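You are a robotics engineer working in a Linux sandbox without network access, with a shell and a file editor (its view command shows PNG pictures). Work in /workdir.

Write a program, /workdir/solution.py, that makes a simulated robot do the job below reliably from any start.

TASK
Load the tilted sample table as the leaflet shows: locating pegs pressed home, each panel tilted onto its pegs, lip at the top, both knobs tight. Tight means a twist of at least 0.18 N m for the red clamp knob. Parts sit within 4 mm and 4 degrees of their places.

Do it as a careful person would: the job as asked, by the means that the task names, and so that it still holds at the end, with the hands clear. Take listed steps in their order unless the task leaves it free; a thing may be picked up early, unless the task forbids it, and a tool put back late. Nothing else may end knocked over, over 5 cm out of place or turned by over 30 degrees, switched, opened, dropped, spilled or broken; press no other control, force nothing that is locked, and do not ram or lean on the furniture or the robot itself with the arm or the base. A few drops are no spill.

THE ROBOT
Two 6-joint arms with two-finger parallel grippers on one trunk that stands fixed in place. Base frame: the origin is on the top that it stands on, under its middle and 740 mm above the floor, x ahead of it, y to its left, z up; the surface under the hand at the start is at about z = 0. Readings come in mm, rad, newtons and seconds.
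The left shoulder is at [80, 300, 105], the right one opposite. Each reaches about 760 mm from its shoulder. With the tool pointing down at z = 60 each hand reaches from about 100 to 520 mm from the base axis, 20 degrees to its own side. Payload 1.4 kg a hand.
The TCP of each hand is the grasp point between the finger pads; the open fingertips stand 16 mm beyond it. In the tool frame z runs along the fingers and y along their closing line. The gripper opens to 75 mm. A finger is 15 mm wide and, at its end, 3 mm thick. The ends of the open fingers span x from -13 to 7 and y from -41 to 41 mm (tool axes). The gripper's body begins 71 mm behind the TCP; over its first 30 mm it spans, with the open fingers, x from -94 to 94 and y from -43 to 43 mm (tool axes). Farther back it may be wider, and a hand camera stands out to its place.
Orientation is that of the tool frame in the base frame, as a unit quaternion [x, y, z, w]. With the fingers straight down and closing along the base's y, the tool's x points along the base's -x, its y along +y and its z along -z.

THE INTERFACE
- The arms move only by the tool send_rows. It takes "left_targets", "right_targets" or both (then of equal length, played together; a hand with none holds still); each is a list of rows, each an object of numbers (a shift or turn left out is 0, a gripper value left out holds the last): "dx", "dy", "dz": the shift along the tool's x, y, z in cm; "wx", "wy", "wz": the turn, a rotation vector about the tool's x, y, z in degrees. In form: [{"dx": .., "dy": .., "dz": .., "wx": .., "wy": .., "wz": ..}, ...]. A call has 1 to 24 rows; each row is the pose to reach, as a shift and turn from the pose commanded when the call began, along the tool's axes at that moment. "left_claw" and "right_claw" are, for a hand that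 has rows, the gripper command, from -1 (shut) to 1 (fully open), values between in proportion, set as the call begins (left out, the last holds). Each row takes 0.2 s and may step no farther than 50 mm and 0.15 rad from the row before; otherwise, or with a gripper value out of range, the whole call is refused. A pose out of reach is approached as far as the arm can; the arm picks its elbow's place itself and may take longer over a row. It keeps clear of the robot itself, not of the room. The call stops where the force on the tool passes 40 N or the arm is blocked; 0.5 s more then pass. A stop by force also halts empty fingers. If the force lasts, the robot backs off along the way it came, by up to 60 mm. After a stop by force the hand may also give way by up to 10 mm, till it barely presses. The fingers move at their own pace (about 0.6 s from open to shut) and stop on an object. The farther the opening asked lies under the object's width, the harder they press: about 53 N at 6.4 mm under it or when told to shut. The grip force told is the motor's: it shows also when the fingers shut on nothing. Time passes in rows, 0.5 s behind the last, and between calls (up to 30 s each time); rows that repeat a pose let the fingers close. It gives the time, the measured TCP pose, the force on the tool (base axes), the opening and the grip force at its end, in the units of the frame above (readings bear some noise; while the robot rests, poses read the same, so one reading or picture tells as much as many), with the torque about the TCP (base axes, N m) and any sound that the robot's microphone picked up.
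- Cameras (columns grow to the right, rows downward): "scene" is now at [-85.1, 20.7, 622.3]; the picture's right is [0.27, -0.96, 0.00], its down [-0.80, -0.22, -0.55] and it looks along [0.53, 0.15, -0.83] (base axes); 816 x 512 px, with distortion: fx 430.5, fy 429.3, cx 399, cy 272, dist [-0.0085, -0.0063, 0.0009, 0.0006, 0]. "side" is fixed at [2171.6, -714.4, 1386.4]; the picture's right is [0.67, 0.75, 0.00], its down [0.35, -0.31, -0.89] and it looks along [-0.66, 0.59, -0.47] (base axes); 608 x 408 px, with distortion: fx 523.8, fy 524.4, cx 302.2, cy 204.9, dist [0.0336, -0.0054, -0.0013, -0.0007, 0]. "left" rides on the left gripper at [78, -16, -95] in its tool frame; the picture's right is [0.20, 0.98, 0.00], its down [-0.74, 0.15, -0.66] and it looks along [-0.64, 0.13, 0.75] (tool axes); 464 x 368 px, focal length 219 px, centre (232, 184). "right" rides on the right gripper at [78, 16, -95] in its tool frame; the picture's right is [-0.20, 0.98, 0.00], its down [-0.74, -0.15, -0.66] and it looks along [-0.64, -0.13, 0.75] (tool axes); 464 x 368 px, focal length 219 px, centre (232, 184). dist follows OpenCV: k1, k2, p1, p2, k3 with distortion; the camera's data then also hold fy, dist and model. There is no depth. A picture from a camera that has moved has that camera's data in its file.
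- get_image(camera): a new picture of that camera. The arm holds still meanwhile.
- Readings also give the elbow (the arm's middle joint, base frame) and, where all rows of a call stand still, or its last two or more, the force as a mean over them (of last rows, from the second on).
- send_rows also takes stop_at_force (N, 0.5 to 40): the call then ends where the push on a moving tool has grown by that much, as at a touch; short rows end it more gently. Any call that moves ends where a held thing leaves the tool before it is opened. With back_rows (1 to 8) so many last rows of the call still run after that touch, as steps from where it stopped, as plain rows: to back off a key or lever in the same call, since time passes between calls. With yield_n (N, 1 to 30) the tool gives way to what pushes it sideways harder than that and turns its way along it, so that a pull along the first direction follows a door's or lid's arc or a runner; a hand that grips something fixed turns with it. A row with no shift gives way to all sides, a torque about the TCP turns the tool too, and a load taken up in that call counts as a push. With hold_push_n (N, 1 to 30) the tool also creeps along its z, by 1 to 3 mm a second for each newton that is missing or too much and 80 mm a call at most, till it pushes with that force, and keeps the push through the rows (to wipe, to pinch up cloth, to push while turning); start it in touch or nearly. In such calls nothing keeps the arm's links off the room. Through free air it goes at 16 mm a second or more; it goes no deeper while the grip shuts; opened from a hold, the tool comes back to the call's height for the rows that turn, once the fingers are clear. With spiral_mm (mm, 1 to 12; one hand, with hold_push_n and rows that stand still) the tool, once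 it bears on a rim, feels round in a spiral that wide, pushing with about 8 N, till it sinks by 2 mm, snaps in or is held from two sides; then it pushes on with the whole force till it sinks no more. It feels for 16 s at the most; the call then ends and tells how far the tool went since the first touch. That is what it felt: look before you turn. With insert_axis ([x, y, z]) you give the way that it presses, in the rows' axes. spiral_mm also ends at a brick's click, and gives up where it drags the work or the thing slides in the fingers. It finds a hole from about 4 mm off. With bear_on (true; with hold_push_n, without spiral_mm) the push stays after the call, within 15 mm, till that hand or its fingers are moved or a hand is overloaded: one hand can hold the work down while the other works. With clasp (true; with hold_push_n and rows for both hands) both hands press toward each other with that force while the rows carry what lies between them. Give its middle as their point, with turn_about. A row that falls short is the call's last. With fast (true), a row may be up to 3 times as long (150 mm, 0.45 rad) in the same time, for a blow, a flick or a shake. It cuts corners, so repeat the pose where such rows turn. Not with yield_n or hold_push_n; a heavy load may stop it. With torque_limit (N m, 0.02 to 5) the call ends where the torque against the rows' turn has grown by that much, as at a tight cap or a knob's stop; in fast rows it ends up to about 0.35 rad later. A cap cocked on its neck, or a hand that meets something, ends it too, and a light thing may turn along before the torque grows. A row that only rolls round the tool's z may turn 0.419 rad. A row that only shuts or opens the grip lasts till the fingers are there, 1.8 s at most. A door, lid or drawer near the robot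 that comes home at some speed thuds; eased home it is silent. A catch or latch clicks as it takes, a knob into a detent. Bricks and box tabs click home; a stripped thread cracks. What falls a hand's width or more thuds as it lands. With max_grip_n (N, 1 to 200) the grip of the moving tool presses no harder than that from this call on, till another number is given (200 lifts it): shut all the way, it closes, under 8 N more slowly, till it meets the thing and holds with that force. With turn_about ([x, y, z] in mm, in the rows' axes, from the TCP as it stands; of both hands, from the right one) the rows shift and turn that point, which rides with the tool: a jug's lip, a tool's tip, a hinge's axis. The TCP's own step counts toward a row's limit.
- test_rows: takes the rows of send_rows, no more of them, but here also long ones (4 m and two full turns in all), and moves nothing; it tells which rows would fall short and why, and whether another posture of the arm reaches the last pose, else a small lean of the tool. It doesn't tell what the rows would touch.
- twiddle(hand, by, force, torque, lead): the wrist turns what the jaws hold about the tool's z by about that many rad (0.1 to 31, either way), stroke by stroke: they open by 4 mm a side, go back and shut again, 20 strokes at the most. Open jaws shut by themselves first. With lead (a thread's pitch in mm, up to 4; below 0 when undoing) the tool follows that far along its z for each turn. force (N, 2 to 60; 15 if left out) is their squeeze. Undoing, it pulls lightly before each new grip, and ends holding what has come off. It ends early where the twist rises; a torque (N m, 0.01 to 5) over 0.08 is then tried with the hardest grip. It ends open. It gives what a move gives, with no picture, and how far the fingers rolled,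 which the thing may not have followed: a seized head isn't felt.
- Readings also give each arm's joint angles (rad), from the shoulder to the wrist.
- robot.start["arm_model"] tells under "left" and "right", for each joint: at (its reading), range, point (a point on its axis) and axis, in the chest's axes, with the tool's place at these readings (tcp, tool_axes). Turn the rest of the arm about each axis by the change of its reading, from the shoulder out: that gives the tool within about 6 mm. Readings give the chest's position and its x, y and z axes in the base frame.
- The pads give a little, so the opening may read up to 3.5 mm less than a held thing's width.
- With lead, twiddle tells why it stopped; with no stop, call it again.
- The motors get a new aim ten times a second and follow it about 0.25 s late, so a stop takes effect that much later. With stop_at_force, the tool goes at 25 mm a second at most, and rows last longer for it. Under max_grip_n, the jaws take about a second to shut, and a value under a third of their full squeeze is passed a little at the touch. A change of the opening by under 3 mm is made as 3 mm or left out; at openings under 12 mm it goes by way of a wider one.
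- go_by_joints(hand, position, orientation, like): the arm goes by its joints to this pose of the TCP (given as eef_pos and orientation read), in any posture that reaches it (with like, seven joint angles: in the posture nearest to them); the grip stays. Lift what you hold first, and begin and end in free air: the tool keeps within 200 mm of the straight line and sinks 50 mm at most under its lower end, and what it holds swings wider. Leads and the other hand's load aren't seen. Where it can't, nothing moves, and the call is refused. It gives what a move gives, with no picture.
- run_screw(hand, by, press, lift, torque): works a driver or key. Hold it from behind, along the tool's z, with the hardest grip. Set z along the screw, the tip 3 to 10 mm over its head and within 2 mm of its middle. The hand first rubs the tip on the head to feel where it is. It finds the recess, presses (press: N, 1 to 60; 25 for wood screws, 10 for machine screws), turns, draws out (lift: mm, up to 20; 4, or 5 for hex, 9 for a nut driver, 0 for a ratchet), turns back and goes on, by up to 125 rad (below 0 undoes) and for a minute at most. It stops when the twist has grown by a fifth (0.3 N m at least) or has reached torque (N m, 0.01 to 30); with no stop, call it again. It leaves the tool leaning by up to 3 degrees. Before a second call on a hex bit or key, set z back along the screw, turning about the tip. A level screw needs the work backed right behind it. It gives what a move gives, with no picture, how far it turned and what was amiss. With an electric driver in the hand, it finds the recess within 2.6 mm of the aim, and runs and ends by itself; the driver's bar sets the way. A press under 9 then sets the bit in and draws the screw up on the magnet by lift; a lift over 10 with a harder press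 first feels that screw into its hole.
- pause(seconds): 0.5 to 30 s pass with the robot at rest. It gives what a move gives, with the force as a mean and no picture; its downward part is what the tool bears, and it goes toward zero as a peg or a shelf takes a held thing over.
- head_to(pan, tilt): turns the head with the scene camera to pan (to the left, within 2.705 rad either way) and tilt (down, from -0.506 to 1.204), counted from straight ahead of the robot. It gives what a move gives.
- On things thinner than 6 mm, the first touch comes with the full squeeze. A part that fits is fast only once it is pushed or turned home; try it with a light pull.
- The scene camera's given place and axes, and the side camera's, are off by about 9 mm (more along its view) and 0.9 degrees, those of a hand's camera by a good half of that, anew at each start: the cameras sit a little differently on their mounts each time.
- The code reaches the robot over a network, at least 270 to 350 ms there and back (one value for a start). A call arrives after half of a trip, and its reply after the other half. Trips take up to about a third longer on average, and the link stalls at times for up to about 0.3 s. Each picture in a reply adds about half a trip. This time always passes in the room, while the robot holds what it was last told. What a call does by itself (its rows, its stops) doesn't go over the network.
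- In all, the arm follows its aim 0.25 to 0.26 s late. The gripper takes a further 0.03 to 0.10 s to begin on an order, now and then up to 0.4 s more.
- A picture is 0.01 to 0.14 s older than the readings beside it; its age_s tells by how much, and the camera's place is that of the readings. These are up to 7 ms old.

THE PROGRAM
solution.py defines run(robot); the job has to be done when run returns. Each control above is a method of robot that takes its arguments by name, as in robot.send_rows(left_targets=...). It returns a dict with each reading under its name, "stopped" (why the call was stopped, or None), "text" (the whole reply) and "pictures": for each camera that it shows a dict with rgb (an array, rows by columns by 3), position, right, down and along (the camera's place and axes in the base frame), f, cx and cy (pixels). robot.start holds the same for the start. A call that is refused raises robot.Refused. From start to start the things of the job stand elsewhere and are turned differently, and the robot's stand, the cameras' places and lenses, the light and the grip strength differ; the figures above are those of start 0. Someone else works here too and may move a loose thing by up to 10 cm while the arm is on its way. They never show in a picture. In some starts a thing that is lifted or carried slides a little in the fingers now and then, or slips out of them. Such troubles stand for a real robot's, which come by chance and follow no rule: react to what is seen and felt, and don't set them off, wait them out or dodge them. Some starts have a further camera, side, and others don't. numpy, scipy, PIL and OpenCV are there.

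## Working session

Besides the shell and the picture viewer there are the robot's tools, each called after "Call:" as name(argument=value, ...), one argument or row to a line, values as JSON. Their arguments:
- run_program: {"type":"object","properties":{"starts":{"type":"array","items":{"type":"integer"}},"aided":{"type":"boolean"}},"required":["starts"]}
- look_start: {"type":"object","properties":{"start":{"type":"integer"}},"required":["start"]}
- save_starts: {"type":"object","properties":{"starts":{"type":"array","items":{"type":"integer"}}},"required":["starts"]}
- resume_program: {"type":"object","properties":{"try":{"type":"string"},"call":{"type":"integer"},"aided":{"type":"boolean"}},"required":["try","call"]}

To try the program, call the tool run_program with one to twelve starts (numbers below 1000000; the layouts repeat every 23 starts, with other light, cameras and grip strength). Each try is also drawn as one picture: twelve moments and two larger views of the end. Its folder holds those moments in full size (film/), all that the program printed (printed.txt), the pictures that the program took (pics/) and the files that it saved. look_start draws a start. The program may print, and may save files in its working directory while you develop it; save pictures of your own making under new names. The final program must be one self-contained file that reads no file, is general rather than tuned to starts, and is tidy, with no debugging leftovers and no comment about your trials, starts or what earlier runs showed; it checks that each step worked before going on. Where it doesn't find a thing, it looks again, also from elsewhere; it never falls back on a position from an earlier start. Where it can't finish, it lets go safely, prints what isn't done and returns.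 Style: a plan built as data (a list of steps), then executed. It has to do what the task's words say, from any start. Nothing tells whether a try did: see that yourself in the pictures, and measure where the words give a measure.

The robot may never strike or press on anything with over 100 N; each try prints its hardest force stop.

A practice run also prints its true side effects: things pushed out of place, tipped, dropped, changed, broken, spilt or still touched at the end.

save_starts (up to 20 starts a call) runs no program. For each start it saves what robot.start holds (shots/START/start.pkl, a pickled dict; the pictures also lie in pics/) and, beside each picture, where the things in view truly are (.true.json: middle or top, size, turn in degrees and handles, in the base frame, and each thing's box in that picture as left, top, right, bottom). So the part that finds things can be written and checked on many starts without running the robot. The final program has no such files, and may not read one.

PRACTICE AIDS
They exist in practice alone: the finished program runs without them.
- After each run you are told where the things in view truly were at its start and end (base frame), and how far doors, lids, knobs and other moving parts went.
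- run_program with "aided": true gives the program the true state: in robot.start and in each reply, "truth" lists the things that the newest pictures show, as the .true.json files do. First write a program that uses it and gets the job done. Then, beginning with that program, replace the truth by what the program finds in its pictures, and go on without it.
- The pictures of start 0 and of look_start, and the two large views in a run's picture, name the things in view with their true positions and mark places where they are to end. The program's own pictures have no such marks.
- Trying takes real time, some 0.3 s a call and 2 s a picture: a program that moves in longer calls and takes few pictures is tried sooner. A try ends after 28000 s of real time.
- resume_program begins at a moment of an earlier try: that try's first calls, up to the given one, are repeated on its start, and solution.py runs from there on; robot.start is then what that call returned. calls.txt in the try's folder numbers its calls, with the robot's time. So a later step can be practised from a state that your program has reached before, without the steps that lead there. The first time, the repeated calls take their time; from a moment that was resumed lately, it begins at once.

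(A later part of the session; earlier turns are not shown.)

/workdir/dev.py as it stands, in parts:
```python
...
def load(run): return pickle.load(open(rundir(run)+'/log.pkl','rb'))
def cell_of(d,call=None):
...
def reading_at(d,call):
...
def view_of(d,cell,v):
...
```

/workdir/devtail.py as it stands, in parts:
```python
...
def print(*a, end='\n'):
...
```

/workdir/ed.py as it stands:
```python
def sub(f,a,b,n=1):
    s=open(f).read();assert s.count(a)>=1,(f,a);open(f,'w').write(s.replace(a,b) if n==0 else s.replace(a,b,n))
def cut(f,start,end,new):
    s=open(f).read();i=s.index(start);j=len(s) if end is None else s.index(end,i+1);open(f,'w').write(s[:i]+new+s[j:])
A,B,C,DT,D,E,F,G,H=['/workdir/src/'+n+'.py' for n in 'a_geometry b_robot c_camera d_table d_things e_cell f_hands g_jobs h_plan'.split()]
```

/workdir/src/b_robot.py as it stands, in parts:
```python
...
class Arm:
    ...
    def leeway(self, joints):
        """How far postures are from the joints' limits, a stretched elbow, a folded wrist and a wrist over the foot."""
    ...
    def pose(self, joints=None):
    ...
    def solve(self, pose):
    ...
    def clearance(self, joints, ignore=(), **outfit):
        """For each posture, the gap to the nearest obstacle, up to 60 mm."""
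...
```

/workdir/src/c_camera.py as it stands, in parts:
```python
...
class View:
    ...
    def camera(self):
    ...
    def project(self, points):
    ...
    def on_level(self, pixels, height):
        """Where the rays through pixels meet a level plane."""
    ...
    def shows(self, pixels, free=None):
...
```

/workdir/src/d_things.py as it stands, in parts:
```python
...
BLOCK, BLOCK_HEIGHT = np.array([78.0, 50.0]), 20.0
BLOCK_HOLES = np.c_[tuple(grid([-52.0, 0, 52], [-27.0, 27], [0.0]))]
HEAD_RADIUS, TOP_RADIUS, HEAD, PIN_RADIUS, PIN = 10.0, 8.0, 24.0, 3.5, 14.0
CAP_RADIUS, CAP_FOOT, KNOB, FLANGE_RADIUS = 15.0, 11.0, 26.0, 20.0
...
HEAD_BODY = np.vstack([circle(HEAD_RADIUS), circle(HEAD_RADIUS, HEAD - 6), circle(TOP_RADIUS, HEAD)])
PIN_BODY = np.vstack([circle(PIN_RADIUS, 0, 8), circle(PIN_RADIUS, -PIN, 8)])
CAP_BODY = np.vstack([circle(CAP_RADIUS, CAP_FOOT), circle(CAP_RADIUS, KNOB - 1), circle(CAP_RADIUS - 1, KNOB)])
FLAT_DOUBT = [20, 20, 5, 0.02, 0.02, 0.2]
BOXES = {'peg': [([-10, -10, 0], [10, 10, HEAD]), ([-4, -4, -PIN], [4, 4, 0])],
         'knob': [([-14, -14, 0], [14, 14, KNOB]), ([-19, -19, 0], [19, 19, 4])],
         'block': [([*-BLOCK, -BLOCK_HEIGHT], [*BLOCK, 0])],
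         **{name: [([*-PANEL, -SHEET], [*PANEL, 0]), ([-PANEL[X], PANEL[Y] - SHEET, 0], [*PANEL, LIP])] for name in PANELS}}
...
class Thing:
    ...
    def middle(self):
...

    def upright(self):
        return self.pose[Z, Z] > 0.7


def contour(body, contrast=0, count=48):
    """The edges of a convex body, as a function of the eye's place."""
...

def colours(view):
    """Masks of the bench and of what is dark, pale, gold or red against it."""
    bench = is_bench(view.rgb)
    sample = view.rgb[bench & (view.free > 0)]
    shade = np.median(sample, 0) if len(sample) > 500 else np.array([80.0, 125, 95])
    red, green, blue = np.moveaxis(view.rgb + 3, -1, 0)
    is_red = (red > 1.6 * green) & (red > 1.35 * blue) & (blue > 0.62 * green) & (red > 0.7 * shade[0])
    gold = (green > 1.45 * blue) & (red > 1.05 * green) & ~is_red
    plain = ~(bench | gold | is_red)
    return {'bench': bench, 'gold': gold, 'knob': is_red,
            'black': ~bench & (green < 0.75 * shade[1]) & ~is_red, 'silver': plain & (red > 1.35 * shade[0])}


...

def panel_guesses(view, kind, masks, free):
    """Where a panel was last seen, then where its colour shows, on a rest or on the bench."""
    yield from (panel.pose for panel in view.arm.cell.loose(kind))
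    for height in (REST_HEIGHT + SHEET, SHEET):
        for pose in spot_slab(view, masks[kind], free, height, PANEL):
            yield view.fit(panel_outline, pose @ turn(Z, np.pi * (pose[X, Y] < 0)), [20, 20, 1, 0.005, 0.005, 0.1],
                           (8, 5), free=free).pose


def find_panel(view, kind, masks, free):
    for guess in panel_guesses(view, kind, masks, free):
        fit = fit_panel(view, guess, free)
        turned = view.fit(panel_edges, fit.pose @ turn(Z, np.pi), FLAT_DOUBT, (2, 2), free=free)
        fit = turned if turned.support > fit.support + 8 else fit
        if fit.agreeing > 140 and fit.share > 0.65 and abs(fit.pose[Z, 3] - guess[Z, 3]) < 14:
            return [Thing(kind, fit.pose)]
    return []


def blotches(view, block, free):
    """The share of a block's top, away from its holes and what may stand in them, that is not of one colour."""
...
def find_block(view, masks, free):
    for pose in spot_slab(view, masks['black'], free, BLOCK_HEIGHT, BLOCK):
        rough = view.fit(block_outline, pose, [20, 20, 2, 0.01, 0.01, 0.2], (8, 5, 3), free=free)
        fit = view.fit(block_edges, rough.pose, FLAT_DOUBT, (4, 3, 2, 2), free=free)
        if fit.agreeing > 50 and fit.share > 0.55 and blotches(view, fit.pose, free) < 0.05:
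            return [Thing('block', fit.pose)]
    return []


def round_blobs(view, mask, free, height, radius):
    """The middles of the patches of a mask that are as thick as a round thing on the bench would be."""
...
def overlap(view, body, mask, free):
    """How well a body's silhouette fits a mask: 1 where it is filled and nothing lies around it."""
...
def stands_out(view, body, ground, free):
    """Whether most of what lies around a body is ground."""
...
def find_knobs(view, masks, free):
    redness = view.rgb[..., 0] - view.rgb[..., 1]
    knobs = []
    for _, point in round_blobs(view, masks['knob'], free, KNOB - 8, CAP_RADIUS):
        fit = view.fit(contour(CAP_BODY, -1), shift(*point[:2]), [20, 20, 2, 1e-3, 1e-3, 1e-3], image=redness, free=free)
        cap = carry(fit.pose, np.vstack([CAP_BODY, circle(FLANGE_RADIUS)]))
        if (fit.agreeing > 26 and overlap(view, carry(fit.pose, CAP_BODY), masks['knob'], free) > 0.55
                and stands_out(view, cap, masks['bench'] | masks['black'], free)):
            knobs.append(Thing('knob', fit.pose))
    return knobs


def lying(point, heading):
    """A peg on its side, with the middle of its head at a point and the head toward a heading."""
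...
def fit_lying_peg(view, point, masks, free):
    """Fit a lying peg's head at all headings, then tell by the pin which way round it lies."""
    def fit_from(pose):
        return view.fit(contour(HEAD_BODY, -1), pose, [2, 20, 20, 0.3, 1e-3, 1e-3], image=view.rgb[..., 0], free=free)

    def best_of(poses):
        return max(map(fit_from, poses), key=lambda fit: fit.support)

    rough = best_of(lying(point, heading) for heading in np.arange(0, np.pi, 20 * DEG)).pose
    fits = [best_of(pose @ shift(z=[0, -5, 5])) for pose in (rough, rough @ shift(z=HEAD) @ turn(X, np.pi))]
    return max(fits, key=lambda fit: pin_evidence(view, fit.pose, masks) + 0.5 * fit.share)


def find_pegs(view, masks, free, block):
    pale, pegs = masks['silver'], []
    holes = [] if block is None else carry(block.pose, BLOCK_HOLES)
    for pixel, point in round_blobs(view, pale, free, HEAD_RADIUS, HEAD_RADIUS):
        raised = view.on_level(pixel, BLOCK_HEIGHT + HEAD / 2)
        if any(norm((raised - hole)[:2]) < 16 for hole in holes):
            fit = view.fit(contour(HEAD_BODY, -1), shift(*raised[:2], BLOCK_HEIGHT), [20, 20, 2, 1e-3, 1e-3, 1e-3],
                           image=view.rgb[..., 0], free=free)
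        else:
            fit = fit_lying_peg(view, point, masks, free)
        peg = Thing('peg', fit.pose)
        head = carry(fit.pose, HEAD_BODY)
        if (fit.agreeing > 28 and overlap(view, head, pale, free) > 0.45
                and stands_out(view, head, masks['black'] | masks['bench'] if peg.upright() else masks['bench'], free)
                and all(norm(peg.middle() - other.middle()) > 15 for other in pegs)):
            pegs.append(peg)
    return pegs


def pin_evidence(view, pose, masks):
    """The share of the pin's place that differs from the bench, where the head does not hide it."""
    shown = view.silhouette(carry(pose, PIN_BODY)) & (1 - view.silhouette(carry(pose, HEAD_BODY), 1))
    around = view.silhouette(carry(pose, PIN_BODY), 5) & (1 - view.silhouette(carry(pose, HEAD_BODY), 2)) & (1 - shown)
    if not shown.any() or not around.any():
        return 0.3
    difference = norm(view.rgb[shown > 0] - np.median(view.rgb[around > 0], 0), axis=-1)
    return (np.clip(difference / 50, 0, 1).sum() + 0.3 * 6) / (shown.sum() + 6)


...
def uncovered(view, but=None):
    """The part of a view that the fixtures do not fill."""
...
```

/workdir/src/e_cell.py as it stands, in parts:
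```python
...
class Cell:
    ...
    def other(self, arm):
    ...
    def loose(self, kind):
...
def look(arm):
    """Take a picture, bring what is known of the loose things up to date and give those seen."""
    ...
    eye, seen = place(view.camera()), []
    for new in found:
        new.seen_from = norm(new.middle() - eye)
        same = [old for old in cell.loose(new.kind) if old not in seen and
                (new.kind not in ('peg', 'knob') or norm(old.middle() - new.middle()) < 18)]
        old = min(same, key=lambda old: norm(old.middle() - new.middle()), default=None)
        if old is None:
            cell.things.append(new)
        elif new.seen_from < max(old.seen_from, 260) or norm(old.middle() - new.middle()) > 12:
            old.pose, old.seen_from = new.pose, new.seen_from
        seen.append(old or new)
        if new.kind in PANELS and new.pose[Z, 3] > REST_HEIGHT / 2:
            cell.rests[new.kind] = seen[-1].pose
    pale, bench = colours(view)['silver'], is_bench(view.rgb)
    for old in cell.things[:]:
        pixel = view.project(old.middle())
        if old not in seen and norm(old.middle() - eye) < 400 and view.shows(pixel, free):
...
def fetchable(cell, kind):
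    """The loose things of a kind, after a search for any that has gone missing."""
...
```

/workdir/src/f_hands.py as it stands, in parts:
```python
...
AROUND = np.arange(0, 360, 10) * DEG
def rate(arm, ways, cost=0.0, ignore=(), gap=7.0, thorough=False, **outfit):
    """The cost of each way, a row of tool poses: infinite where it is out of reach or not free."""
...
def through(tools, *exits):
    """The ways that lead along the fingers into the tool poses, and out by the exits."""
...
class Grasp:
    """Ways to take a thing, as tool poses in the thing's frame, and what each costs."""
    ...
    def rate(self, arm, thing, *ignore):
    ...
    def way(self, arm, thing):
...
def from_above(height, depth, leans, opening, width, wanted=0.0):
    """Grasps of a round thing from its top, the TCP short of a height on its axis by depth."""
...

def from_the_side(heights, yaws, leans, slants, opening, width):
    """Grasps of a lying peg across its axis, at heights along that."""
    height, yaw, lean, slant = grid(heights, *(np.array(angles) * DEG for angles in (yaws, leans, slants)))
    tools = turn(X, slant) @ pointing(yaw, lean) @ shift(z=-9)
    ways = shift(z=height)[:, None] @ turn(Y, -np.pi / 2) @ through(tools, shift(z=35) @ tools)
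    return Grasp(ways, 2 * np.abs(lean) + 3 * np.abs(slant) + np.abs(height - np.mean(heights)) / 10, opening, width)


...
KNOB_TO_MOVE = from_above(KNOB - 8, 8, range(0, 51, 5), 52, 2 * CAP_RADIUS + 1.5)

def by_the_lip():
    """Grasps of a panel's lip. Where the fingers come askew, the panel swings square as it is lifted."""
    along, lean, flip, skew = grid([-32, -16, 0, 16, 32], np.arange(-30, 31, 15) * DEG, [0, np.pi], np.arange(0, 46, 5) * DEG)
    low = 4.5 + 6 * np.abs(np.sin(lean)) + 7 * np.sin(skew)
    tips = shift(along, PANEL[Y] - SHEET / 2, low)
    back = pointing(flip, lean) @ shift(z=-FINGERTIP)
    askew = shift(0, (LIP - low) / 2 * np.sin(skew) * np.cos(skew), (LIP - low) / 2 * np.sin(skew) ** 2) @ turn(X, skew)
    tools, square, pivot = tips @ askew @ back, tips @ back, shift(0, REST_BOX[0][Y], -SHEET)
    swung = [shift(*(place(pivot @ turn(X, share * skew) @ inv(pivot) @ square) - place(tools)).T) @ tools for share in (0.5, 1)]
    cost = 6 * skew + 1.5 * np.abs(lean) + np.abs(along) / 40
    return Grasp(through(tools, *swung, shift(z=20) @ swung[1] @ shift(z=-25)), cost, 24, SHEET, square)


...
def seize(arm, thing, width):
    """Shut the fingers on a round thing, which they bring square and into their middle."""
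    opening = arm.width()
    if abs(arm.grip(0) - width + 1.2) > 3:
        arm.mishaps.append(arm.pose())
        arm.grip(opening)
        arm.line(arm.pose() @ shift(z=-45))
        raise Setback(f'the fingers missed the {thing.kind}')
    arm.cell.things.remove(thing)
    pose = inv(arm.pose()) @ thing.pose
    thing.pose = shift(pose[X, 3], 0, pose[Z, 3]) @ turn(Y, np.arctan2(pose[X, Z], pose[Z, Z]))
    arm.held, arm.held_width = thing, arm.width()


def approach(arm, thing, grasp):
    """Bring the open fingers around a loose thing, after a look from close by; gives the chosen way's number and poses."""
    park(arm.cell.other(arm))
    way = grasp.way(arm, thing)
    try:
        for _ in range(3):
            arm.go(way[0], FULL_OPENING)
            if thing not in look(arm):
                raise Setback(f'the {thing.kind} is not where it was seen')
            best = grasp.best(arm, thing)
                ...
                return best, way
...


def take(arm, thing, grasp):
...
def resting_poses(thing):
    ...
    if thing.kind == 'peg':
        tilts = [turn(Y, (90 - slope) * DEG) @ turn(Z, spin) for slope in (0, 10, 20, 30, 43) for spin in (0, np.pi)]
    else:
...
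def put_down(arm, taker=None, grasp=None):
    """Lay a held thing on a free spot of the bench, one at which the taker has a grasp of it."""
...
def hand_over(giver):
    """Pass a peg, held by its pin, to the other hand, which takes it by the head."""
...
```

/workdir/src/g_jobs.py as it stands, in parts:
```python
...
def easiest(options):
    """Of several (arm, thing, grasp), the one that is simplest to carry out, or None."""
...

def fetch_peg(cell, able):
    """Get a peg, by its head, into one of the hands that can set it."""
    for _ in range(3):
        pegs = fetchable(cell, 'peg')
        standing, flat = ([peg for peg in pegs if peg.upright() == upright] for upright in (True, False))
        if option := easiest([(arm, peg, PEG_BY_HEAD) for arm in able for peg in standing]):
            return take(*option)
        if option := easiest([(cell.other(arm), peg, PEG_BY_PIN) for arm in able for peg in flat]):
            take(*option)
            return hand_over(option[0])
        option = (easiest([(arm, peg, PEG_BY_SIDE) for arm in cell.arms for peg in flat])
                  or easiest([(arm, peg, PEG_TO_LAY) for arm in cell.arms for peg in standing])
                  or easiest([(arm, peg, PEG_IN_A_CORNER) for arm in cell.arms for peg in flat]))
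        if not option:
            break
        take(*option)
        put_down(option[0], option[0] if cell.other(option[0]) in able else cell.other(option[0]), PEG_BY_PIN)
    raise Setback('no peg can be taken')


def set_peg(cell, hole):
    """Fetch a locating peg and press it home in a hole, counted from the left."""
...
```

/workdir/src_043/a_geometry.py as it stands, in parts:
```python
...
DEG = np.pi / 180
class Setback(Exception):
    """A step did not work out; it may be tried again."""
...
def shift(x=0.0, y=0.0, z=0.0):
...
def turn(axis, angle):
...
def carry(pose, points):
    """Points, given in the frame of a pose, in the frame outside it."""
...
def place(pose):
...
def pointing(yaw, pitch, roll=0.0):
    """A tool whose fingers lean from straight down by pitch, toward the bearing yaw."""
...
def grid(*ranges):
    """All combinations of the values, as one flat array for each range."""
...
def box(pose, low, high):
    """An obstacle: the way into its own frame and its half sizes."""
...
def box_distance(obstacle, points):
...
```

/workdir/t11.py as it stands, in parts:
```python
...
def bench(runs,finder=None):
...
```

```bash
cd /workdir && export OMP_NUM_THREADS=1 && cat > t38.py <<'E'
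from dev import *
L=pickle.load(open('layouts.pkl','rb'))
for k in L:
    ts=L[k]
    kn=[t[1][:2] for t in ts if 'knob' in t[0]];ca=[(t[1][:2],t[2]) for t in ts if 'carton' in t[0]]
    pg=[t[1][:2] for t in ts if 'peg' in t[0] and 'block' not in t[0]]
    print(k,[(int(x),int(y),int(np.hypot(x-60,y+300))) for x,y in kn],ca,'peg max',int(max(np.hypot(x-60,y+300) for x,y in pg)),[(t[0][:2],t[1][:2]) for t in ts if 'panel' in t[0]])
d=load('43_35');c=cell_of(d);t=c.loose('knob')[0];a=c.right;print(t.middle(),c.right.stand)
for g in (KNOB_TO_MOVE,from_above(KNOB-5,11,range(30,71,3),52,31)):
    ways=t.pose@g.ways;j=a.solve(ways);lee=a.leeway(j).min(-1);ok=lee>-.3
    gaps=a.clearance(j[ok].reshape(-1,6),[t],snug=8,opening=g.opening).reshape(ok.sum(),-1).min(-1)
    print([(round(float(x),2),round(float(y),1),int(round(z/3/DEG))) for x,y,z in sorted(zip(lee[ok],gaps,g.cost[ok]),key=lambda p:-p[0])[:26]])
E
python3 t38.py; tail -12 runs/043_start35/out.txt | cut -c1-300
```

```text
0 [(417, -219, 366), (435, -332, 376)] [([700.0, -435.0], -101.0)] peg max 372 [('bl', [523.0, -87.0]), ('go', [440.0, 510.0]), ('si', [152.0, 460.0])]
1 [(405, -318, 345), (538, -287, 478)] [([750.0, -485.0], -101.0)] peg max 422 [('bl', [541.0, -136.0]), ('go', [469.0, 472.0]), ('si', [268.0, 372.0])]
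2 [(425, -274, 365), (428, -207, 379)] [([750.0, -485.0], -101.0)] peg max 421 [('bl', [609.0, -66.0]), ('go', [486.0, 462.0]), ('si', [270.0, 357.0])]
3 [(413, -219, 362), (457, -348, 399)] [([700.0, -535.0], -101.0)] peg max 315 [('bl', [527.0, -164.0]), ('go', [388.0, 459.0]), ('si', [194.0, 399.0])]
4 [(341, -320, 281), (524, -305, 464)] [([750.0, -485.0], -101.0)] peg max 427 [('bl', [549.0, -188.0]), ('go', [490.0, 429.0]), ('si', [245.0, 388.0])]
5 [(275, -368, 225), (423, -381, 371)] [([750.0, -485.0], -101.0)] peg max 414 [('bl', [492.0, -116.0]), ('go', [407.0, 415.0]), ('si', [206.0, 397.0])]
6 [(317, -409, 279), (562, -372, 507)] [([700.0, -535.0], -101.0)] peg max 310 [('bl', [506.0, -208.0]), ('go', [447.0, 410.0]), ('si', [230.0, 402.0])]
7 [(465, -337, 406), (547, -264, 488)] [([700.0, -485.0], -101.0)] peg max 344 [('bl', [560.0, -96.0]), ('go', [414.0, 425.0]), ('si', [197.0, 422.0])]
8 [(444, -341, 386), (540, -397, 489)] [] peg max 357 [('bl', [597.0, -160.0]), ('go', [460.0, 451.0]), ('si', [227.0, 288.0])]
9 [(544, -307, 484), (574, -433, 530)] [] peg max 417 [('bl', [497.0, -208.0]), ('go', [457.0, 330.0]), ('si', [242.0, 275.0])]
10 [(422, -306, 362), (448, -151, 415)] [([750.0, -485.0], -101.0)] peg max 393 [('bl', [584.0, -175.0]), ('go', [479.0, 417.0]), ('si', [264.0, 364.0])]
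table 72 0.84 [-0.4  0.6 -0.1] . . . . . . . . . . . . . . (0.38 0.53) tight 25 2.0
--- start the right knob call 512 t 1073.8 real 1368
Setback in "start the right knob": no knob can be taken.
Setback in "start the right knob": no knob can be taken.
Setback in "start the right knob": no knob can be taken.
Setback in "start the right knob": no knob can be taken.
Setback in "start the right knob": no knob can be taken.
Setback in "start the right knob": no knob can be taken.
Setback in "start the right knob": no knob can be taken.
Setback in "start the right knob": no knob can be taken.
NOT DONE start the right knob
setbacks: ['"press peg 2 home": the left hand cannot get at the peg.', '"start the right knob": no knob can be taken.', '"start the right knob": no knob can be taken.', '"start the right knob": no knob can be taken.', '"start the right knob": no knob can be taken.', '"start the right knob": no knob Traceback (most recent call last):
  File "/workdir/t38.py", line 7, in <module>
    print(k,[(int(x),int(y),int(np.hypot(x-60,y+300))) for x,y in kn],ca,'peg max',int(max(np.hypot(x-60,y+300) for x,y in pg)),[(t[0][:2],t[1][:2]) for t in ts if 'panel' in t[0]])
                                                                                       ~~~^^^^^^^^^^^^^^^^^^^^^^^^^^^^^^^^^^^^
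ValueError: max() iterable argument is empty
```

```bash
cd /workdir && export OMP_NUM_THREADS=1 && sed -i 's/int(max(np.hypot(x-60,y+300) for x,y in pg))/int(max([np.hypot(x-60,y+300) for x,y in pg]+[0]))/' t38.py && python3 t38.py | tail -n +12
```

```text
11 [(303, -374, 254), (528, -396, 477)] [([700.0, -535.0], -101.0)] peg max 0 [('bl', [541.0, -150.0]), ('go', [437.0, 433.0]), ('si', [233.0, 424.0])]
12 [(435, -377, 382), (703, -395, 649)] [] peg max 342 [('bl', [504.0, -269.0]), ('go', [471.0, 330.0]), ('si', [255.0, 355.0])]
13 [(331, -325, 272), (513, -226, 459)] [([750.0, -485.0], -101.0)] peg max 356 [('bl', [534.0, -113.0]), ('go', [475.0, 451.0]), ('si', [256.0, 361.0])]
14 [(540, -303, 480), (612, -287, 552)] [([700.0, -535.0], -101.0)] peg max 298 [('bl', [484.0, -189.0]), ('go', [392.0, 453.0]), ('si', [222.0, 279.0])]
15 [(446, -385, 395), (554, -354, 496)] [([750.0, -485.0], -101.0)] peg max 396 [('bl', [563.0, -142.0]), ('go', [434.0, 446.0]), ('si', [252.0, 416.0])]
16 [(354, -387, 306), (529, -306, 469)] [([750.0, -535.0], -101.0)] peg max 407 [('bl', [624.0, -140.0]), ('go', [430.0, 427.0]), ('si', [224.0, 361.0])]
17 [(484, -279, 424), (592, -382, 538)] [([750.0, -485.0], -101.0)] peg max 345 [('bl', [512.0, -184.0]), ('go', [465.0, 461.0]), ('si', [255.0, 342.0])]
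18 [(349, -421, 313), (536, -416, 489)] [([700.0, -535.0], -101.0)] peg max 316 [('bl', [570.0, -204.0]), ('go', [427.0, 452.0]), ('si', [223.0, 443.0])]
19 [(334, -367, 282), (508, -317, 448)] [([750.0, -535.0], -101.0)] peg max 419 [('bl', [599.0, -115.0]), ('go', [443.0, 384.0]), ('si', [271.0, 353.0])]
20 [(351, -312, 291), (402, -403, 357)] [([750.0, -535.0], -101.0)] peg max 406 [('bl', [597.0, -131.0]), ('go', [468.0, 389.0]), ('si', [240.0, 305.0])]
21 [(370, -284, 310), (511, -264, 452)] [([750.0, -485.0], -101.0)] peg max 393 [('bl', [535.0, -138.0]), ('go', [504.0, 420.0]), ('si', [273.0, 368.0])]
22 [(358, -498, 357), (427, -456, 398)] [] peg max 234 [('bl', [459.0, -296.0]), ('go', [469.0, 342.0]), ('si', [244.0, 258.0])]
[ 710.24 -393.99   18.2 ] [ 6.5   0.8  -1.69  0.   -0.02  0.  ]
[(0.32, 3.0, 50), (0.29, 3.0, 50), (0.27, -7.6, 50), (0.2, 3.0, 50), (0.15, -3.3, 50), (-0.04, 3.0, 50), (-0.06, 15.3, 45), (-0.11, 15.3, 45), (-0.18, 3.7, 45)]
[(0.93, -39.5, 69), (0.91, -39.5, 69), (0.9, -39.5, 69), (0.86, -32.2, 66), (0.85, -32.2, 66), (0.83, -32.2, 66), (0.79, -24.8, 63), (0.78, -32.2, 66), (0.78, -39.5, 69), (0.77, -24.8, 63), (0.76, -24.8, 63), (0.75, -34.9, 66), (0.75, -39.5, 69), (0.71, -24.8, 63), (0.71, -17.3, 60), (0.69, -17.3, 60), (0.68, -29.0, 63), (0.67, -19.1, 60), (0.62, -17.3, 60), (0.61, -9.8, 57), (0.6, -9.8, 57), (0.59, -32.2, 66), (0.59, -19.0, 60), (0.59, -24.8, 63), (0.58, -12.0, 57), (0.57, -39.5, 69)]
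```

```bash
cd /workdir && export OMP_NUM_THREADS=1 && grep -n "Setback\|^---\|put " runs/043_start31/out.txt | cut -c1-200 | head -40; python3 t35.py 43_31 284 420 | head -30
```

```text
1:--- study the table with the left hand call 0 t 0.0 real 0
3:--- survey the left of the bench call 19 t 37.2 real 50
4:--- study the table with the right hand call 30 t 65.1 real 93
6:--- survey the right of the bench call 49 t 109.8 real 153
7:--- find all parts call 66 t 158.4 real 225
8:--- press peg 6 home call 68 t 165.5 real 233
12:--- press peg 5 home call 97 t 224.4 real 308
13:Setback in "press peg 5 home": the right arm was stopped: stopped in row 7 (right hand): the held thing left the tool; the commanded pose is now the measured one.
15:Setback in "press peg 5 home": the peg is not where it was seen.
16:put peg [ 337. -397.   11.]
19:--- press peg 4 home call 207 t 465.0 real 583
20:put peg [265. -58.  10.]
23:--- press peg 3 home call 281 t 631.5 real 791
24:Setback in "press peg 3 home": the right hand cannot get at the peg.
25:Setback in "press peg 3 home": the right hand cannot get at the peg.
26:Setback in "press peg 3 home": the peg is not where it was seen.
27:Setback in "press peg 3 home": the peg is not where it was seen.
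28:Setback in "press peg 3 home": the peg is not where it was seen.
29:Setback in "press peg 3 home": the right hand cannot get at the peg.
30:Setback in "press peg 3 home": the peg is not where it was seen.
31:Setback in "press peg 3 home": the peg is not where it was seen.
[('peg', [140.0, -172.0, 9.0], 123), ('block', [321.0, -219.0, 19.0], 3), ('knob', [449.0, -340.0, 19.0], 168), ('knob', [545.0, -396.0, 18.0], 137), ('peg', [388.0, -265.0, 9.0], 65)]
284 [('pe', [138, -171, 11]), ('pe', [387, -266, 9])]
286 [('pe', [138, -172, 11])]
288 [('kn', [448, -341, 19]), ('kn', [543, -397, 18]), ('pe', [138, -170, 11])]
290 [('pe', [138, -172, 11])]
292 []
294 []
296 [('kn', [448, -340, 18]), ('kn', [542, -396, 18])]
298 [('kn', [543, -399, 18]), ('pe', [139, -172, 10])]
300 [('pe', [138, -173, 12])]
302 [('pe', [138, -173, 12])]
304 [('pe', [137, -171, 11])]
307 [('pe', [138, -171, 11]), ('pe', [388, -267, 9])]
309 [('pe', [138, -172, 11])]
311 [('kn', [448, -341, 19]), ('kn', [544, -397, 18]), ('pe', [138, -170, 11]), ('pe', [392, -265, 9])]
313 [('pe', [138, -171, 11])]
315 []
317 []
319 [('kn', [448, -340, 18]), ('kn', [542, -397, 18])]
321 [('kn', [542, -399, 18]), ('pe', [138, -172, 11])]
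323 [('pe', [137, -171, 11])]
326 [('pe', [137, -172, 12])]
328 [('pe', [137, -172, 12]), ('pe', [178, -222, 10])]
332 [('pe', [139, -172, 12])]
335 [('pe', [137, -171, 13])]
340 [('pe', [139, -172, 10])]
344 [('kn', [449, -341, 19]), ('kn', [544, -397, 19]), ('pe', [387, -266, 10])]
346 [('kn', [449, -341, 19]), ('kn', [544, -398, 19]), ('pe', [387, -266, 10])]
348 [('kn', [449, -340, 18]), ('kn', [544, -397, 18]), ('pe', [386, -266, 10])]
350 [('kn', [447, -341, 18]), ('kn', [543, -397, 18]), ('pe', [138, -170, 11]), ('pe', [386, -267, 10])]
```

View /workdir/v/a.png

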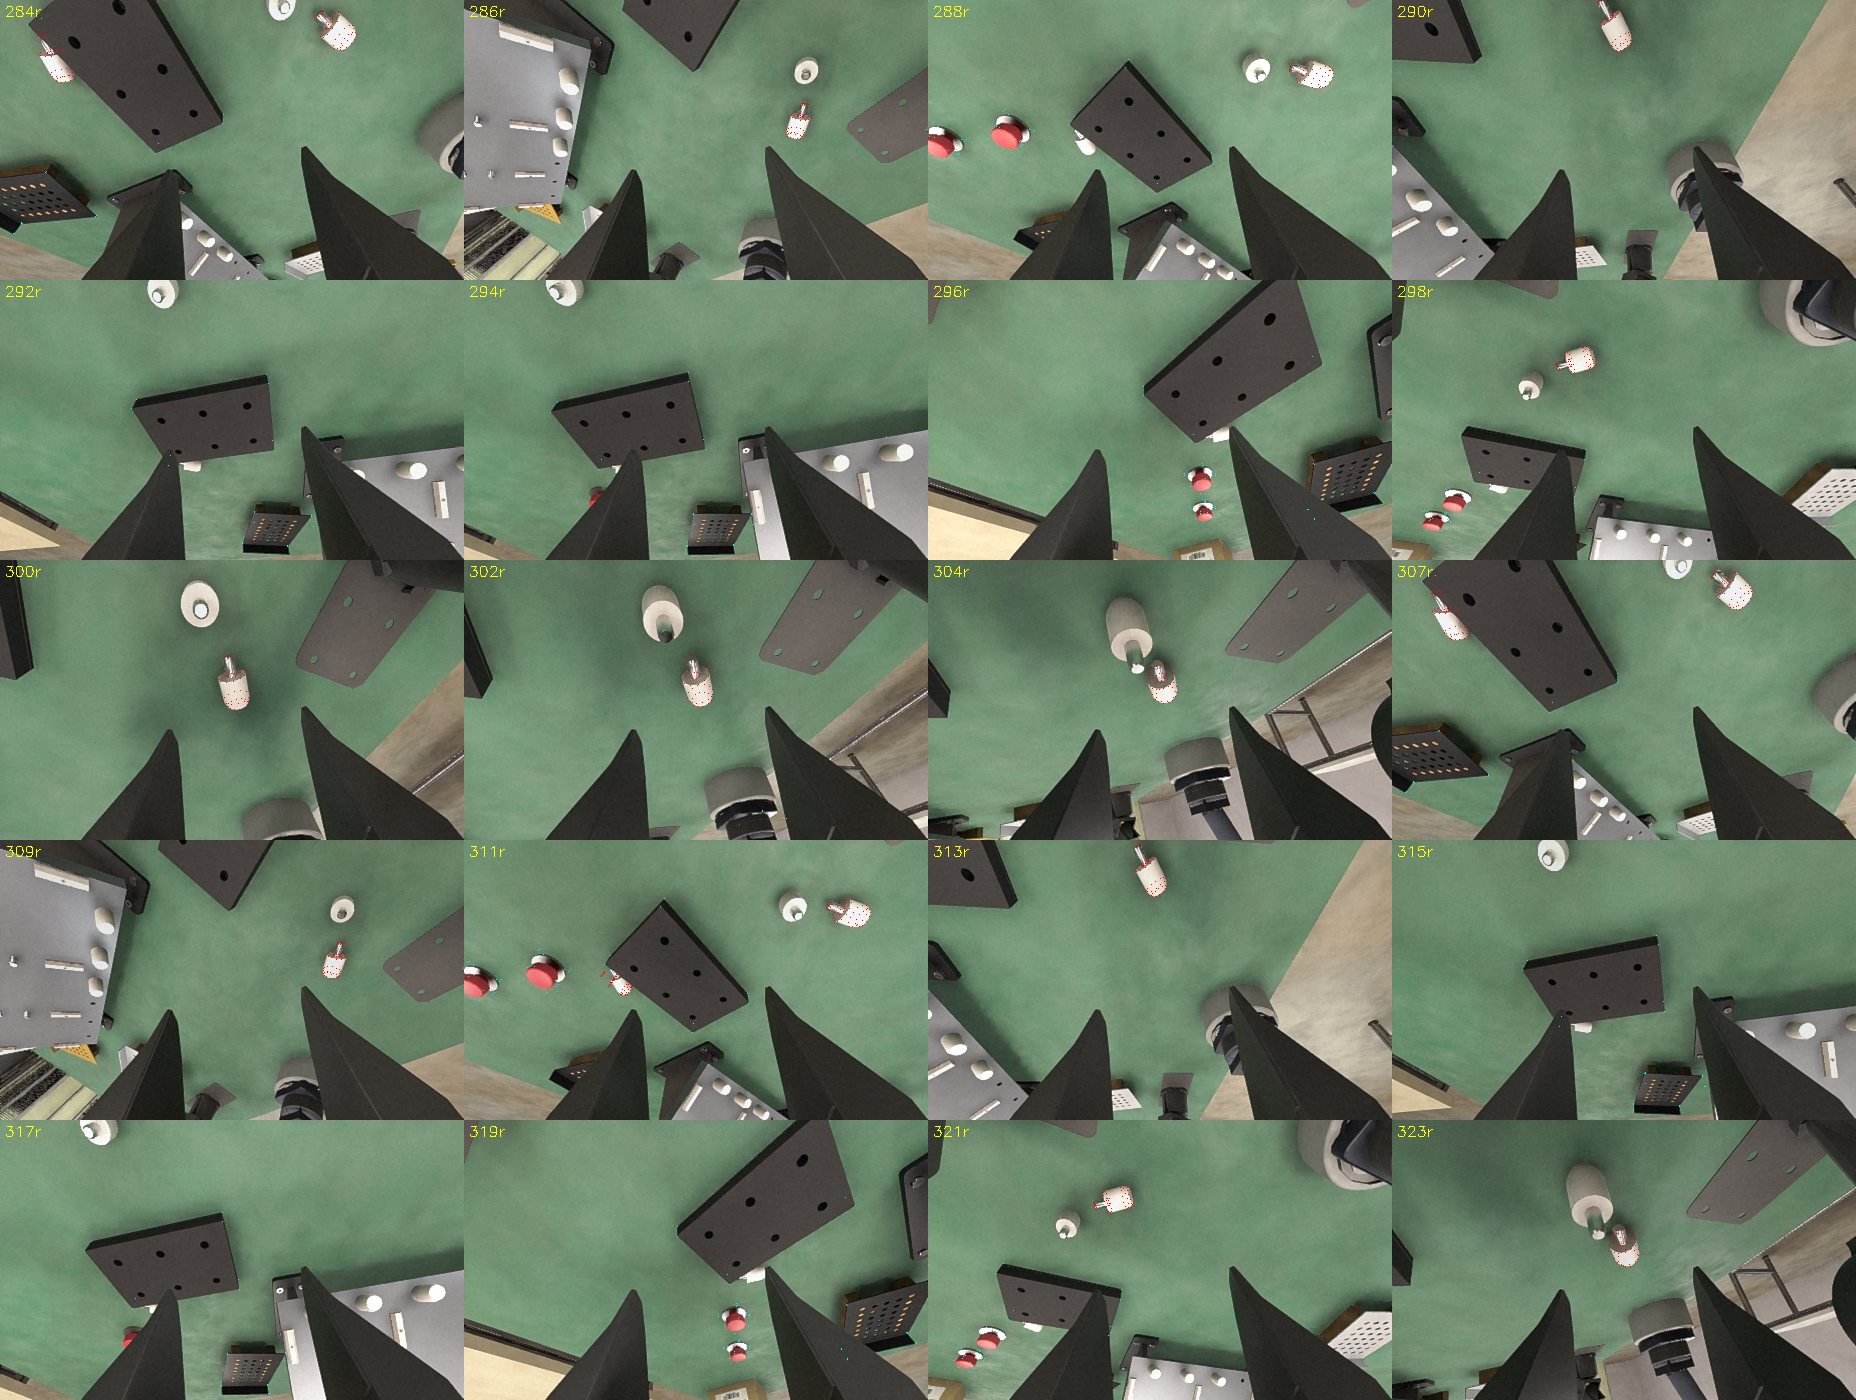

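```bash
cd /workdir && export OMP_NUM_THREADS=1 && cat > e1.py <<'E'
from ed import *
sub(D,'''def panel_guesses(''','''def in_plain_view(view, pose):
    """Whether a pose lies on the bench before the robot, neither far from the camera nor seen at a grazing angle."""
    sight = place(pose - view.camera())
    return norm(sight) < 480 and -sight[Z] > 0.35 * norm(sight) and pose[X, 3] > 60


def panel_guesses(''')
sub(D,"abs(fit.pose[Z, 3] - guess[Z, 3]) < 14:","abs(fit.pose[Z, 3] - guess[Z, 3]) < 14 and in_plain_view(view, fit.pose):")
sub(D,"blotches(view, fit.pose, free) < 0.05:","blotches(view, fit.pose, free) < 0.05 and in_plain_view(view, fit.pose):")
sub(E,"norm(old.middle() - new.middle()) > 12:","norm(old.middle() - new.middle()) > max(12, 0.06 * new.seen_from):")
sub(D,'''    def upright(self):
        return self.pose[Z, Z] > 0.7
''','''    def stance(self):
        """1 for a thing that stands upright, 0 for one on its side, -1 for one on its head."""
        return round(self.pose[Z, Z])
''')
sub(D,"if peg.upright() else","if peg.stance() > 0 else")
sub(D,"FLAT_DOUBT = [20, 20, 5, 0.02, 0.02, 0.2]\n","FLAT_DOUBT = [20, 20, 5, 0.02, 0.02, 0.2]\nSTANDING_DOUBT = [20, 20, 2, 1e-3, 1e-3, 1e-3]\nHEADSTAND = shift(z=HEAD) @ turn(X, np.pi)\n")
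sub(D,"shift(*point[:2]), [20, 20, 2, 1e-3, 1e-3, 1e-3], image=redness","shift(*point[:2]), STANDING_DOUBT, image=redness")
sub(D,"rough @ shift(z=HEAD) @ turn(X, np.pi))]","rough @ HEADSTAND)]")
cut(D,"def find_pegs(","def pin_evidence",'''def find_pegs(view, masks, free, block):
    """The pegs in a view: upright in the block, and on their sides or heads on the bench."""
    def fit_standing(pose):
        return view.fit(contour(HEAD_BODY, -1), pose, STANDING_DOUBT, image=view.rgb[..., 0], free=free)

    pale, pegs = masks['silver'], []
    holes = [] if block is None else carry(block.pose, BLOCK_HOLES)
    for pixel, point in round_blobs(view, pale, free, HEAD_RADIUS, HEAD_RADIUS):
        raised = view.on_level(pixel, BLOCK_HEIGHT + HEAD / 2)
        if any(norm((raised - hole)[:2]) < 16 for hole in holes):
            fit = fit_standing(shift(*raised[:2], BLOCK_HEIGHT))
        else:
            fit = max(fit_lying_peg(view, point, masks, free), fit_standing(shift(*point[:2]) @ HEADSTAND),
                      key=lambda fit: peg_evidence(view, fit, masks))
        peg = Thing('peg', fit.pose)
        head = carry(fit.pose, HEAD_BODY)
        if (fit.agreeing > 28 and overlap(view, head, pale, free) > 0.45
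                and stands_out(view, head, masks['black'] | masks['bench'] if peg.stance() > 0 else masks['bench'], free)
                and all(norm(peg.middle() - other.middle()) > 15 for other in pegs)):
            pegs.append(peg)
    return pegs


def peg_evidence(view, fit, masks):
    return pin_evidence(view, fit.pose, masks) + 2 * fit.share


''')
E
python3 e1.py; cat t15.py; cat > t39.py <<'E'
from dev import *
import dev
d=load('43_31');c=cell_of(d,281)
for v in d['views']:
    if 284<=v['call']<=420:
        w=view_of(d,c,v);masks=colours(w);free=uncovered(w)
        P=np.array([173,-217,12.]);px=w.project(P)
        if not w.shows(px,free): continue
        bl=[(p,q) for p,q in round_blobs(w,masks['silver'],free,10,10) if norm(q-P)<25]
        o=[]
        for p,q in bl:
            a=fit_lying_peg(w,q,masks,free);b=w.fit(contour(HEAD_BODY,-1),shift(*q[:2])@HEADSTAND,STANDING_DOUBT,image=w.rgb[...,0],free=free)
            o.append([(f.agreeing,round(f.share,2),round(float(pin_evidence(w,f.pose,masks)),2),round(float(overlap(w,carry(f.pose,HEAD_BODY),masks['silver'],free)),2)) for f in (a,b)]+[place(b.pose).round()])
        print(v['call'],px.round(),int(norm(P-place(w.camera()))),o)
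E
python3 t39.py
```

```text
from dev import *
C_=pickle.load(open('c1.pkl','rb'))+pickle.load(open('c2.pkl','rb'))
def views():
    last=None
    for run,call,free,block in C_:
        if run!=last:
            d=load(run);ks=sorted(k for k,v in d['ck'].items() if 'peg 6' in v[0]);c=cell_of(d,ks[0]);last=run
            truth=[(t.middle(),t.pose) for t in c.things if t.kind=='peg'];c.things=[t for t in c.things if t.kind!='peg']
        yield run,call,view_of(d,c,call),free,None if block is None else Thing('block',block),truth
if __name__=='__main__':
    import time;t0=time.time();o=[];false=[]
    R={}
    for run,call,w,free,block,truth in views():
        R.setdefault(run,[]).append((call,w,free,find_pegs(w,colours(w),free,block),truth))
    for run,rows in R.items():
        pegs=[]
        for p,pose in rows[0][4]:
            hs=[np.arctan2(*t.pose[1::-1,Z]) for r in rows for t in r[3] if norm((t.middle()-p)[:2])<15]
            h=min(hs,key=lambda a:sum(min(abs((a-b+np.pi)%(2*np.pi)-np.pi),.3) for b in hs)) if hs else 0
            pegs.append((p,np.degrees(h),0 if pose[Z,Z]>.7 else 90))
        for call,w,free,found,_ in rows:
            eye=place(w.camera())
            for p,yaw,tilt in pegs:
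                if norm(p-eye)<380 and w.shows(w.project(p+corners([-12]*3,[12]*3)),free).all():
                    m=[t for t in found if norm((t.middle()-p)[:2])<15]
                    o.append((run,call,p.round(),norm(p-eye),yaw,tilt,m[0].pose if m else None))
            false+=[(run,call,t.middle().round()) for t in found if all(norm((t.middle()-p)[:2])>15 for p,_,_ in pegs)]
    pickle.dump((o,false),open(sys.argv[1],'wb'))
    e=np.array([abs((np.degrees(np.arctan2(x[-1][1,2],x[-1][0,2]))-x[4]+180)%360-180) for x in o if x[-1] is not None and x[5]>45])
    print(len(o),'missed',sum(x[-1] is None for x in o),'false',len(false),'heading',(e>10).sum(),(e>150).sum(),np.percentile(e,[50,80,90]),'time',time.time()-t0)
286 [346.  72.] 270 [[(24, 0.5, 0.18, 0.61), (45, 0.94, 0.3, 0.79), array([ 178., -217.,   25.])]]
288 [331.  61.] 253 []
298 [140.  99.] 264 []
300 [207.  47.] 152 [[(14, 0.29, 0.13, 0.62), (48, 1.0, 0.3, 0.9), array([ 178., -218.,   26.])]]
302 [205.  54.] 140 [[(14, 0.29, 0.22, 0.47), (44, 0.92, 0.19, 0.68), array([ 178., -218.,   26.])]]
304 [207.  69.] 128 [[(33, 0.69, 0.66, 0.33), (40, 0.83, 0.81, 0.46), array([ 178., -218.,   25.])]]
309 [345.  72.] 270 [[(21, 0.44, 0.15, 0.58), (45, 0.94, 0.3, 0.76), array([ 178., -217.,   25.])]]
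311 [332.  59.] 252 []
315 [159.   3.] 231 [[(20, 0.69, 0.3, 0.61), (11, 0.38, 0.3, 0.46), array([ 175., -216.,   24.])]]
321 [141.  98.] 263 []
323 [203.  74.] 127 [[(35, 0.73, 0.64, 0.36), (41, 0.85, 0.78, 0.48), array([ 177., -217.,   26.])]]
326 [252. 187.] 200 []
328 [257. 190.] 189 [[(34, 0.71, 0.24, 0.55), (44, 0.92, 0.36, 0.64), array([ 177., -217.,   25.])]]
332 [233. 110.] 161 []
335 [227. 117.] 166 [[(28, 0.58, 0.3, 0.68), (44, 0.92, 0.64, 0.79), array([ 177., -216.,   26.])]]
340 [225. 119.] 180 [[(28, 0.58, 0.37, 0.34), (44, 0.92, 0.7, 0.51), array([ 179., -218.,   24.])]]
350 [331.  61.] 252 []
360 [255. 189.] 187 [[(34, 0.71, 0.37, 0.58), (43, 0.9, 0.52, 0.61), array([ 177., -216.,   26.])]]
364 [233. 114.] 162 [[(19, 0.4, 0.28, 0.49), (44, 0.92, 0.3, 0.62), array([ 179., -218.,   26.])]]
367 [226. 116.] 169 [[(17, 0.35, 0.12, 0.67), (48, 1.0, 0.3, 0.91), array([ 177., -215.,   25.])]]
```

```bash
cd /workdir && export OMP_NUM_THREADS=1 && cat > e2.py <<'E'
from ed import *
sub(D,'''def colours(view):''','''def filled(mask):
    """A mask with its small holes closed."""
    _, labels, sizes, _ = cv2.connectedComponentsWithStats((~mask).astype(np.uint8), connectivity=4)
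    return mask | (sizes[labels, cv2.CC_STAT_AREA] < 300)


def colours(view):''')
sub(D,"'silver': plain & (red > 1.35 * shade[0])}","'silver': filled(plain & (red > 1.35 * shade[0]))}")
E
python3 e2.py; python3 t39.py | cut -c1-120; sed -i 's/    pickle.dump((o,false)/    print("headstands",[(x[0],x[1]) for x in o if x[-1] is not None and x[-1][2,2]<-.7],false)\n    pickle.dump((o,false)/' t15.py; python3 t15.py o1.pkl
```

```text
286 [346.  72.] 270 [[(24, 0.5, 0.18, 0.67), (45, 0.94, 0.3, 0.86), array([ 178., -217.,   25.])]]
288 [331.  61.] 253 [[(22, 0.46, 0.29, 0.6), (18, 0.38, 0.3, 0.66), array([ 178., -208.,   24.])]]
298 [140.  99.] 264 []
300 [207.  47.] 152 [[(11, 0.23, 0.18, 0.64), (48, 1.0, 0.3, 0.96), array([ 178., -218.,   26.])]]
302 [205.  54.] 140 [[(14, 0.29, 0.22, 0.47), (44, 0.92, 0.19, 0.68), array([ 178., -218.,   26.])]]
304 [207.  69.] 128 [[(33, 0.69, 0.66, 0.34), (40, 0.83, 0.81, 0.47), array([ 178., -218.,   25.])]]
309 [345.  72.] 270 [[(22, 0.46, 0.18, 0.64), (45, 0.94, 0.3, 0.87), array([ 178., -217.,   25.])]]
311 [332.  59.] 252 [[(22, 0.46, 0.23, 0.59), (20, 0.42, 0.3, 0.64), array([ 178., -208.,   24.])]]
315 [159.   3.] 231 [[(23, 0.82, 0.3, 0.79), (31, 0.97, 0.3, 0.93), array([ 178., -217.,   25.])]]
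321 [141.  98.] 263 []
323 [203.  74.] 127 [[(35, 0.73, 0.64, 0.37), (41, 0.85, 0.78, 0.49), array([ 177., -217.,   26.])]]
326 [252. 187.] 200 []
328 [257. 190.] 189 [[(34, 0.71, 0.24, 0.55), (44, 0.92, 0.36, 0.64), array([ 177., -217.,   25.])]]
332 [233. 110.] 161 []
335 [227. 117.] 166 [[(28, 0.58, 0.3, 0.75), (43, 0.9, 0.64, 0.85), array([ 177., -216.,   26.])]]
340 [225. 119.] 180 [[(28, 0.58, 0.37, 0.34), (44, 0.92, 0.7, 0.51), array([ 179., -218.,   24.])]]
350 [331.  61.] 252 [[(21, 0.44, 0.19, 0.59), (21, 0.44, 0.3, 0.63), array([ 177., -208.,   24.])]]
360 [255. 189.] 187 [[(34, 0.71, 0.37, 0.58), (43, 0.9, 0.52, 0.61), array([ 177., -216.,   26.])]]
364 [233. 114.] 162 [[(19, 0.4, 0.28, 0.49), (44, 0.92, 0.3, 0.62), array([ 179., -218.,   26.])]]
367 [226. 116.] 169 [[(17, 0.35, 0.12, 0.68), (48, 1.0, 0.3, 0.93), array([ 177., -215.,   25.])]]
headstands [] [('41_22', 53, array([25., 41.,  9.]))]
163 missed 3 false 1 heading 3 1 [0.31 1.04 2.09] time 29.473997354507446
```

```bash
cd /workdir && export OMP_NUM_THREADS=1 && cat > e3.py <<'E'
from ed import *
cut(F,"def from_the_side(","def by_the_lip",'''def from_the_side(heights, yaws, leans, slants, opening, width, asides=(0,)):
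    """Grasps of a lying peg at heights along its axis, the open fingers set off its middle by one of the asides."""
    height, aside, yaw, lean, slant = grid(heights, asides, *(np.array(angles) * DEG for angles in (yaws, leans, slants)))
    tools = turn(X, slant) @ pointing(yaw, lean) @ shift(0, aside, -9)
    ways = shift(z=height)[:, None] @ turn(Y, -np.pi / 2) @ through(tools, shift(z=35) @ tools)
    cost = 2 * np.abs(lean) + 3 * np.abs(slant) + np.abs(height - np.mean(heights)) / 10 + np.abs(aside) / 5
    return Grasp(ways, cost, opening, width)


PEG_BY_HEAD = from_above(16, 9, [0], 40, 2 * HEAD_RADIUS)
PEG_BY_PIN = from_the_side([-9.5], [180], [0], [0], 26, 2 * PIN_RADIUS)
PEG_TO_LAY = from_above(14, 8, range(-35, 36, 5), 40, 2 * HEAD_RADIUS, wanted=-35)
PEG_TO_MOVE = [  # the stance of a peg and a grasp of it, the handiest first
    (0, from_the_side([12], [0, 180], range(-30, 46, 15), range(-24, 25, 8), 32, 2 * HEAD_RADIUS)),
    (1, PEG_TO_LAY),
    (-1, replace(PEG_TO_LAY, ways=HEADSTAND @ PEG_TO_LAY.ways)),
    (0, from_the_side([(HEAD - PIN) / 2], [-90, 90], range(-30, 31, 10), [0], 52, HEAD + PIN, (-3, 0, 3))),
    (0, from_the_side([6, 12, 18], [0, 180], range(-40, 51, 15), range(-30, 31, 10), 30, 2 * HEAD_RADIUS, (-3, 0, 3))),
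    (0, from_the_side([-9.5], [0, 180], range(-30, 31, 15), range(-30, 31, 10), 17, 2 * PIN_RADIUS, (-3, 0, 3)))]
KNOB_BY_CAP = from_above(KNOB - 9, 8, [0], 52, 2 * CAP_RADIUS + 1.5)
KNOB_TO_MOVE = from_above(KNOB - 5, 11, [*range(0, 46, 5), 48, 50], 52, 2 * CAP_RADIUS + 1.5)


''')
cut(G,"def fetch_peg(","def set_peg",'''def fetch_peg(cell, able):
    """Get a peg, by its head, into one of the hands that can set it."""
    def pick(arms, stance, grasp):
        return easiest([(arm, peg, grasp) for arm in arms for peg in pegs if peg.stance() == stance])

    for _ in range(3):
        pegs = fetchable(cell, 'peg')
        if option := pick(able, 1, PEG_BY_HEAD):
            return take(*option)
        if option := pick(map(cell.other, able), 0, PEG_BY_PIN):
            take(*option)
            return hand_over(option[0])
        option = next(filter(None, (pick(cell.arms, *way) for way in PEG_TO_MOVE)), None)
        if not option:
            break
        take(*option)
        put_down(option[0], option[0] if cell.other(option[0]) in able else cell.other(option[0]), PEG_BY_PIN)
    raise Setback('no peg can be taken')


''')
sub(F,'''    pose = inv(arm.pose()) @ thing.pose
    thing.pose = shift(pose[X, 3], 0, pose[Z, 3]) @ turn(Y, np.arctan2(pose[X, Z], pose[Z, Z]))
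''','''    pose = thing.pose = inv(arm.pose()) @ thing.pose
    if abs(pose[Y, Z]) < 0.7:
        thing.pose = shift(pose[X, 3], 0, pose[Z, 3]) @ turn(Y, np.arctan2(pose[X, Z], pose[Z, Z]))
''')
sub(F,'''    """Shut the fingers on a round thing, which they bring square and into their middle."""''','''    """Shut the fingers on a round thing. Taken across its axis, it comes square and into their middle."""''')
sub(F,"for slope in (0, 10, 20, 30, 43) for spin in (0, np.pi)]","for slope in (0, 10, 20, 30, 43, -20, -43) for spin in AROUND[::9]]")
sub(F,'''    way = grasp.way(arm, thing)
    try:''','''    way, stance = grasp.way(arm, thing), thing.stance()
    grasp = replace(grasp, gap=grasp.gap - 2.5)
    try:''')
sub(F,'''            if thing not in look(arm):
                raise Setback(f'the {thing.kind} is not where it was seen')''','''            if thing not in look(arm) or thing.stance() != stance:
                raise Setback(f'the {thing.kind} does not lie as it was seen')''')
E
python3 e3.py; cat > t40.py <<'E'
from dev import *
import time
d=load('43_31');c=cell_of(d,281);c.reading=reading_at(d,281)
blk=c.loose('block')[0];c.things=[t for t in c.things if t.kind!='peg']
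rng=np.random.default_rng(1);R=[];t0=time.time()
while len(R)<40:
    p=place(blk.pose)[:2]+rng.uniform(-110,110,2);t=Thing('peg',lying([*p,10],rng.uniform(0,6.3)))
    gap=box_distance(box(blk.pose,*BOXES['block'][0]),carry(t.pose,np.vstack([HEAD_BODY,PIN_BODY]))).min()
    if not 0<gap<1.5: continue
    c.things.append(t)
    r=[np.isfinite(g.rate(c.right,t,c.left)).any() for s,g in PEG_TO_MOVE if s==0];R.append(r)
    if not any(r): print('none',(inv(blk.pose)@t.pose)[:2,2:].round(1).T.ravel())
    c.things.remove(t)
R=np.array(R);print(R.mean(0),np.maximum.accumulate(R,1).mean(0),R[:,[0,1,2]].any(1).mean(),R[:,[0,1,3]].any(1).mean(),R[:,[0,2,3]].any(1).mean(),time.time()-t0)
E
python3 t40.py
```

```text
none [ -0.9  -0.3 -56.3 -59.5]
none [ 1.   0.2 49.2 61. ]
none [ 0.4 -0.9 88.1 22. ]
none [-1.   0.2 -5.  61.3]
none [  0.9  -0.4  32.3 -59.4]
none [  0.2  -1.   88.2 -34.7]
[0.4  0.23 0.57 0.45] [0.4  0.62 0.75 0.85] 0.75 0.775 0.825 6.425338983535767
```

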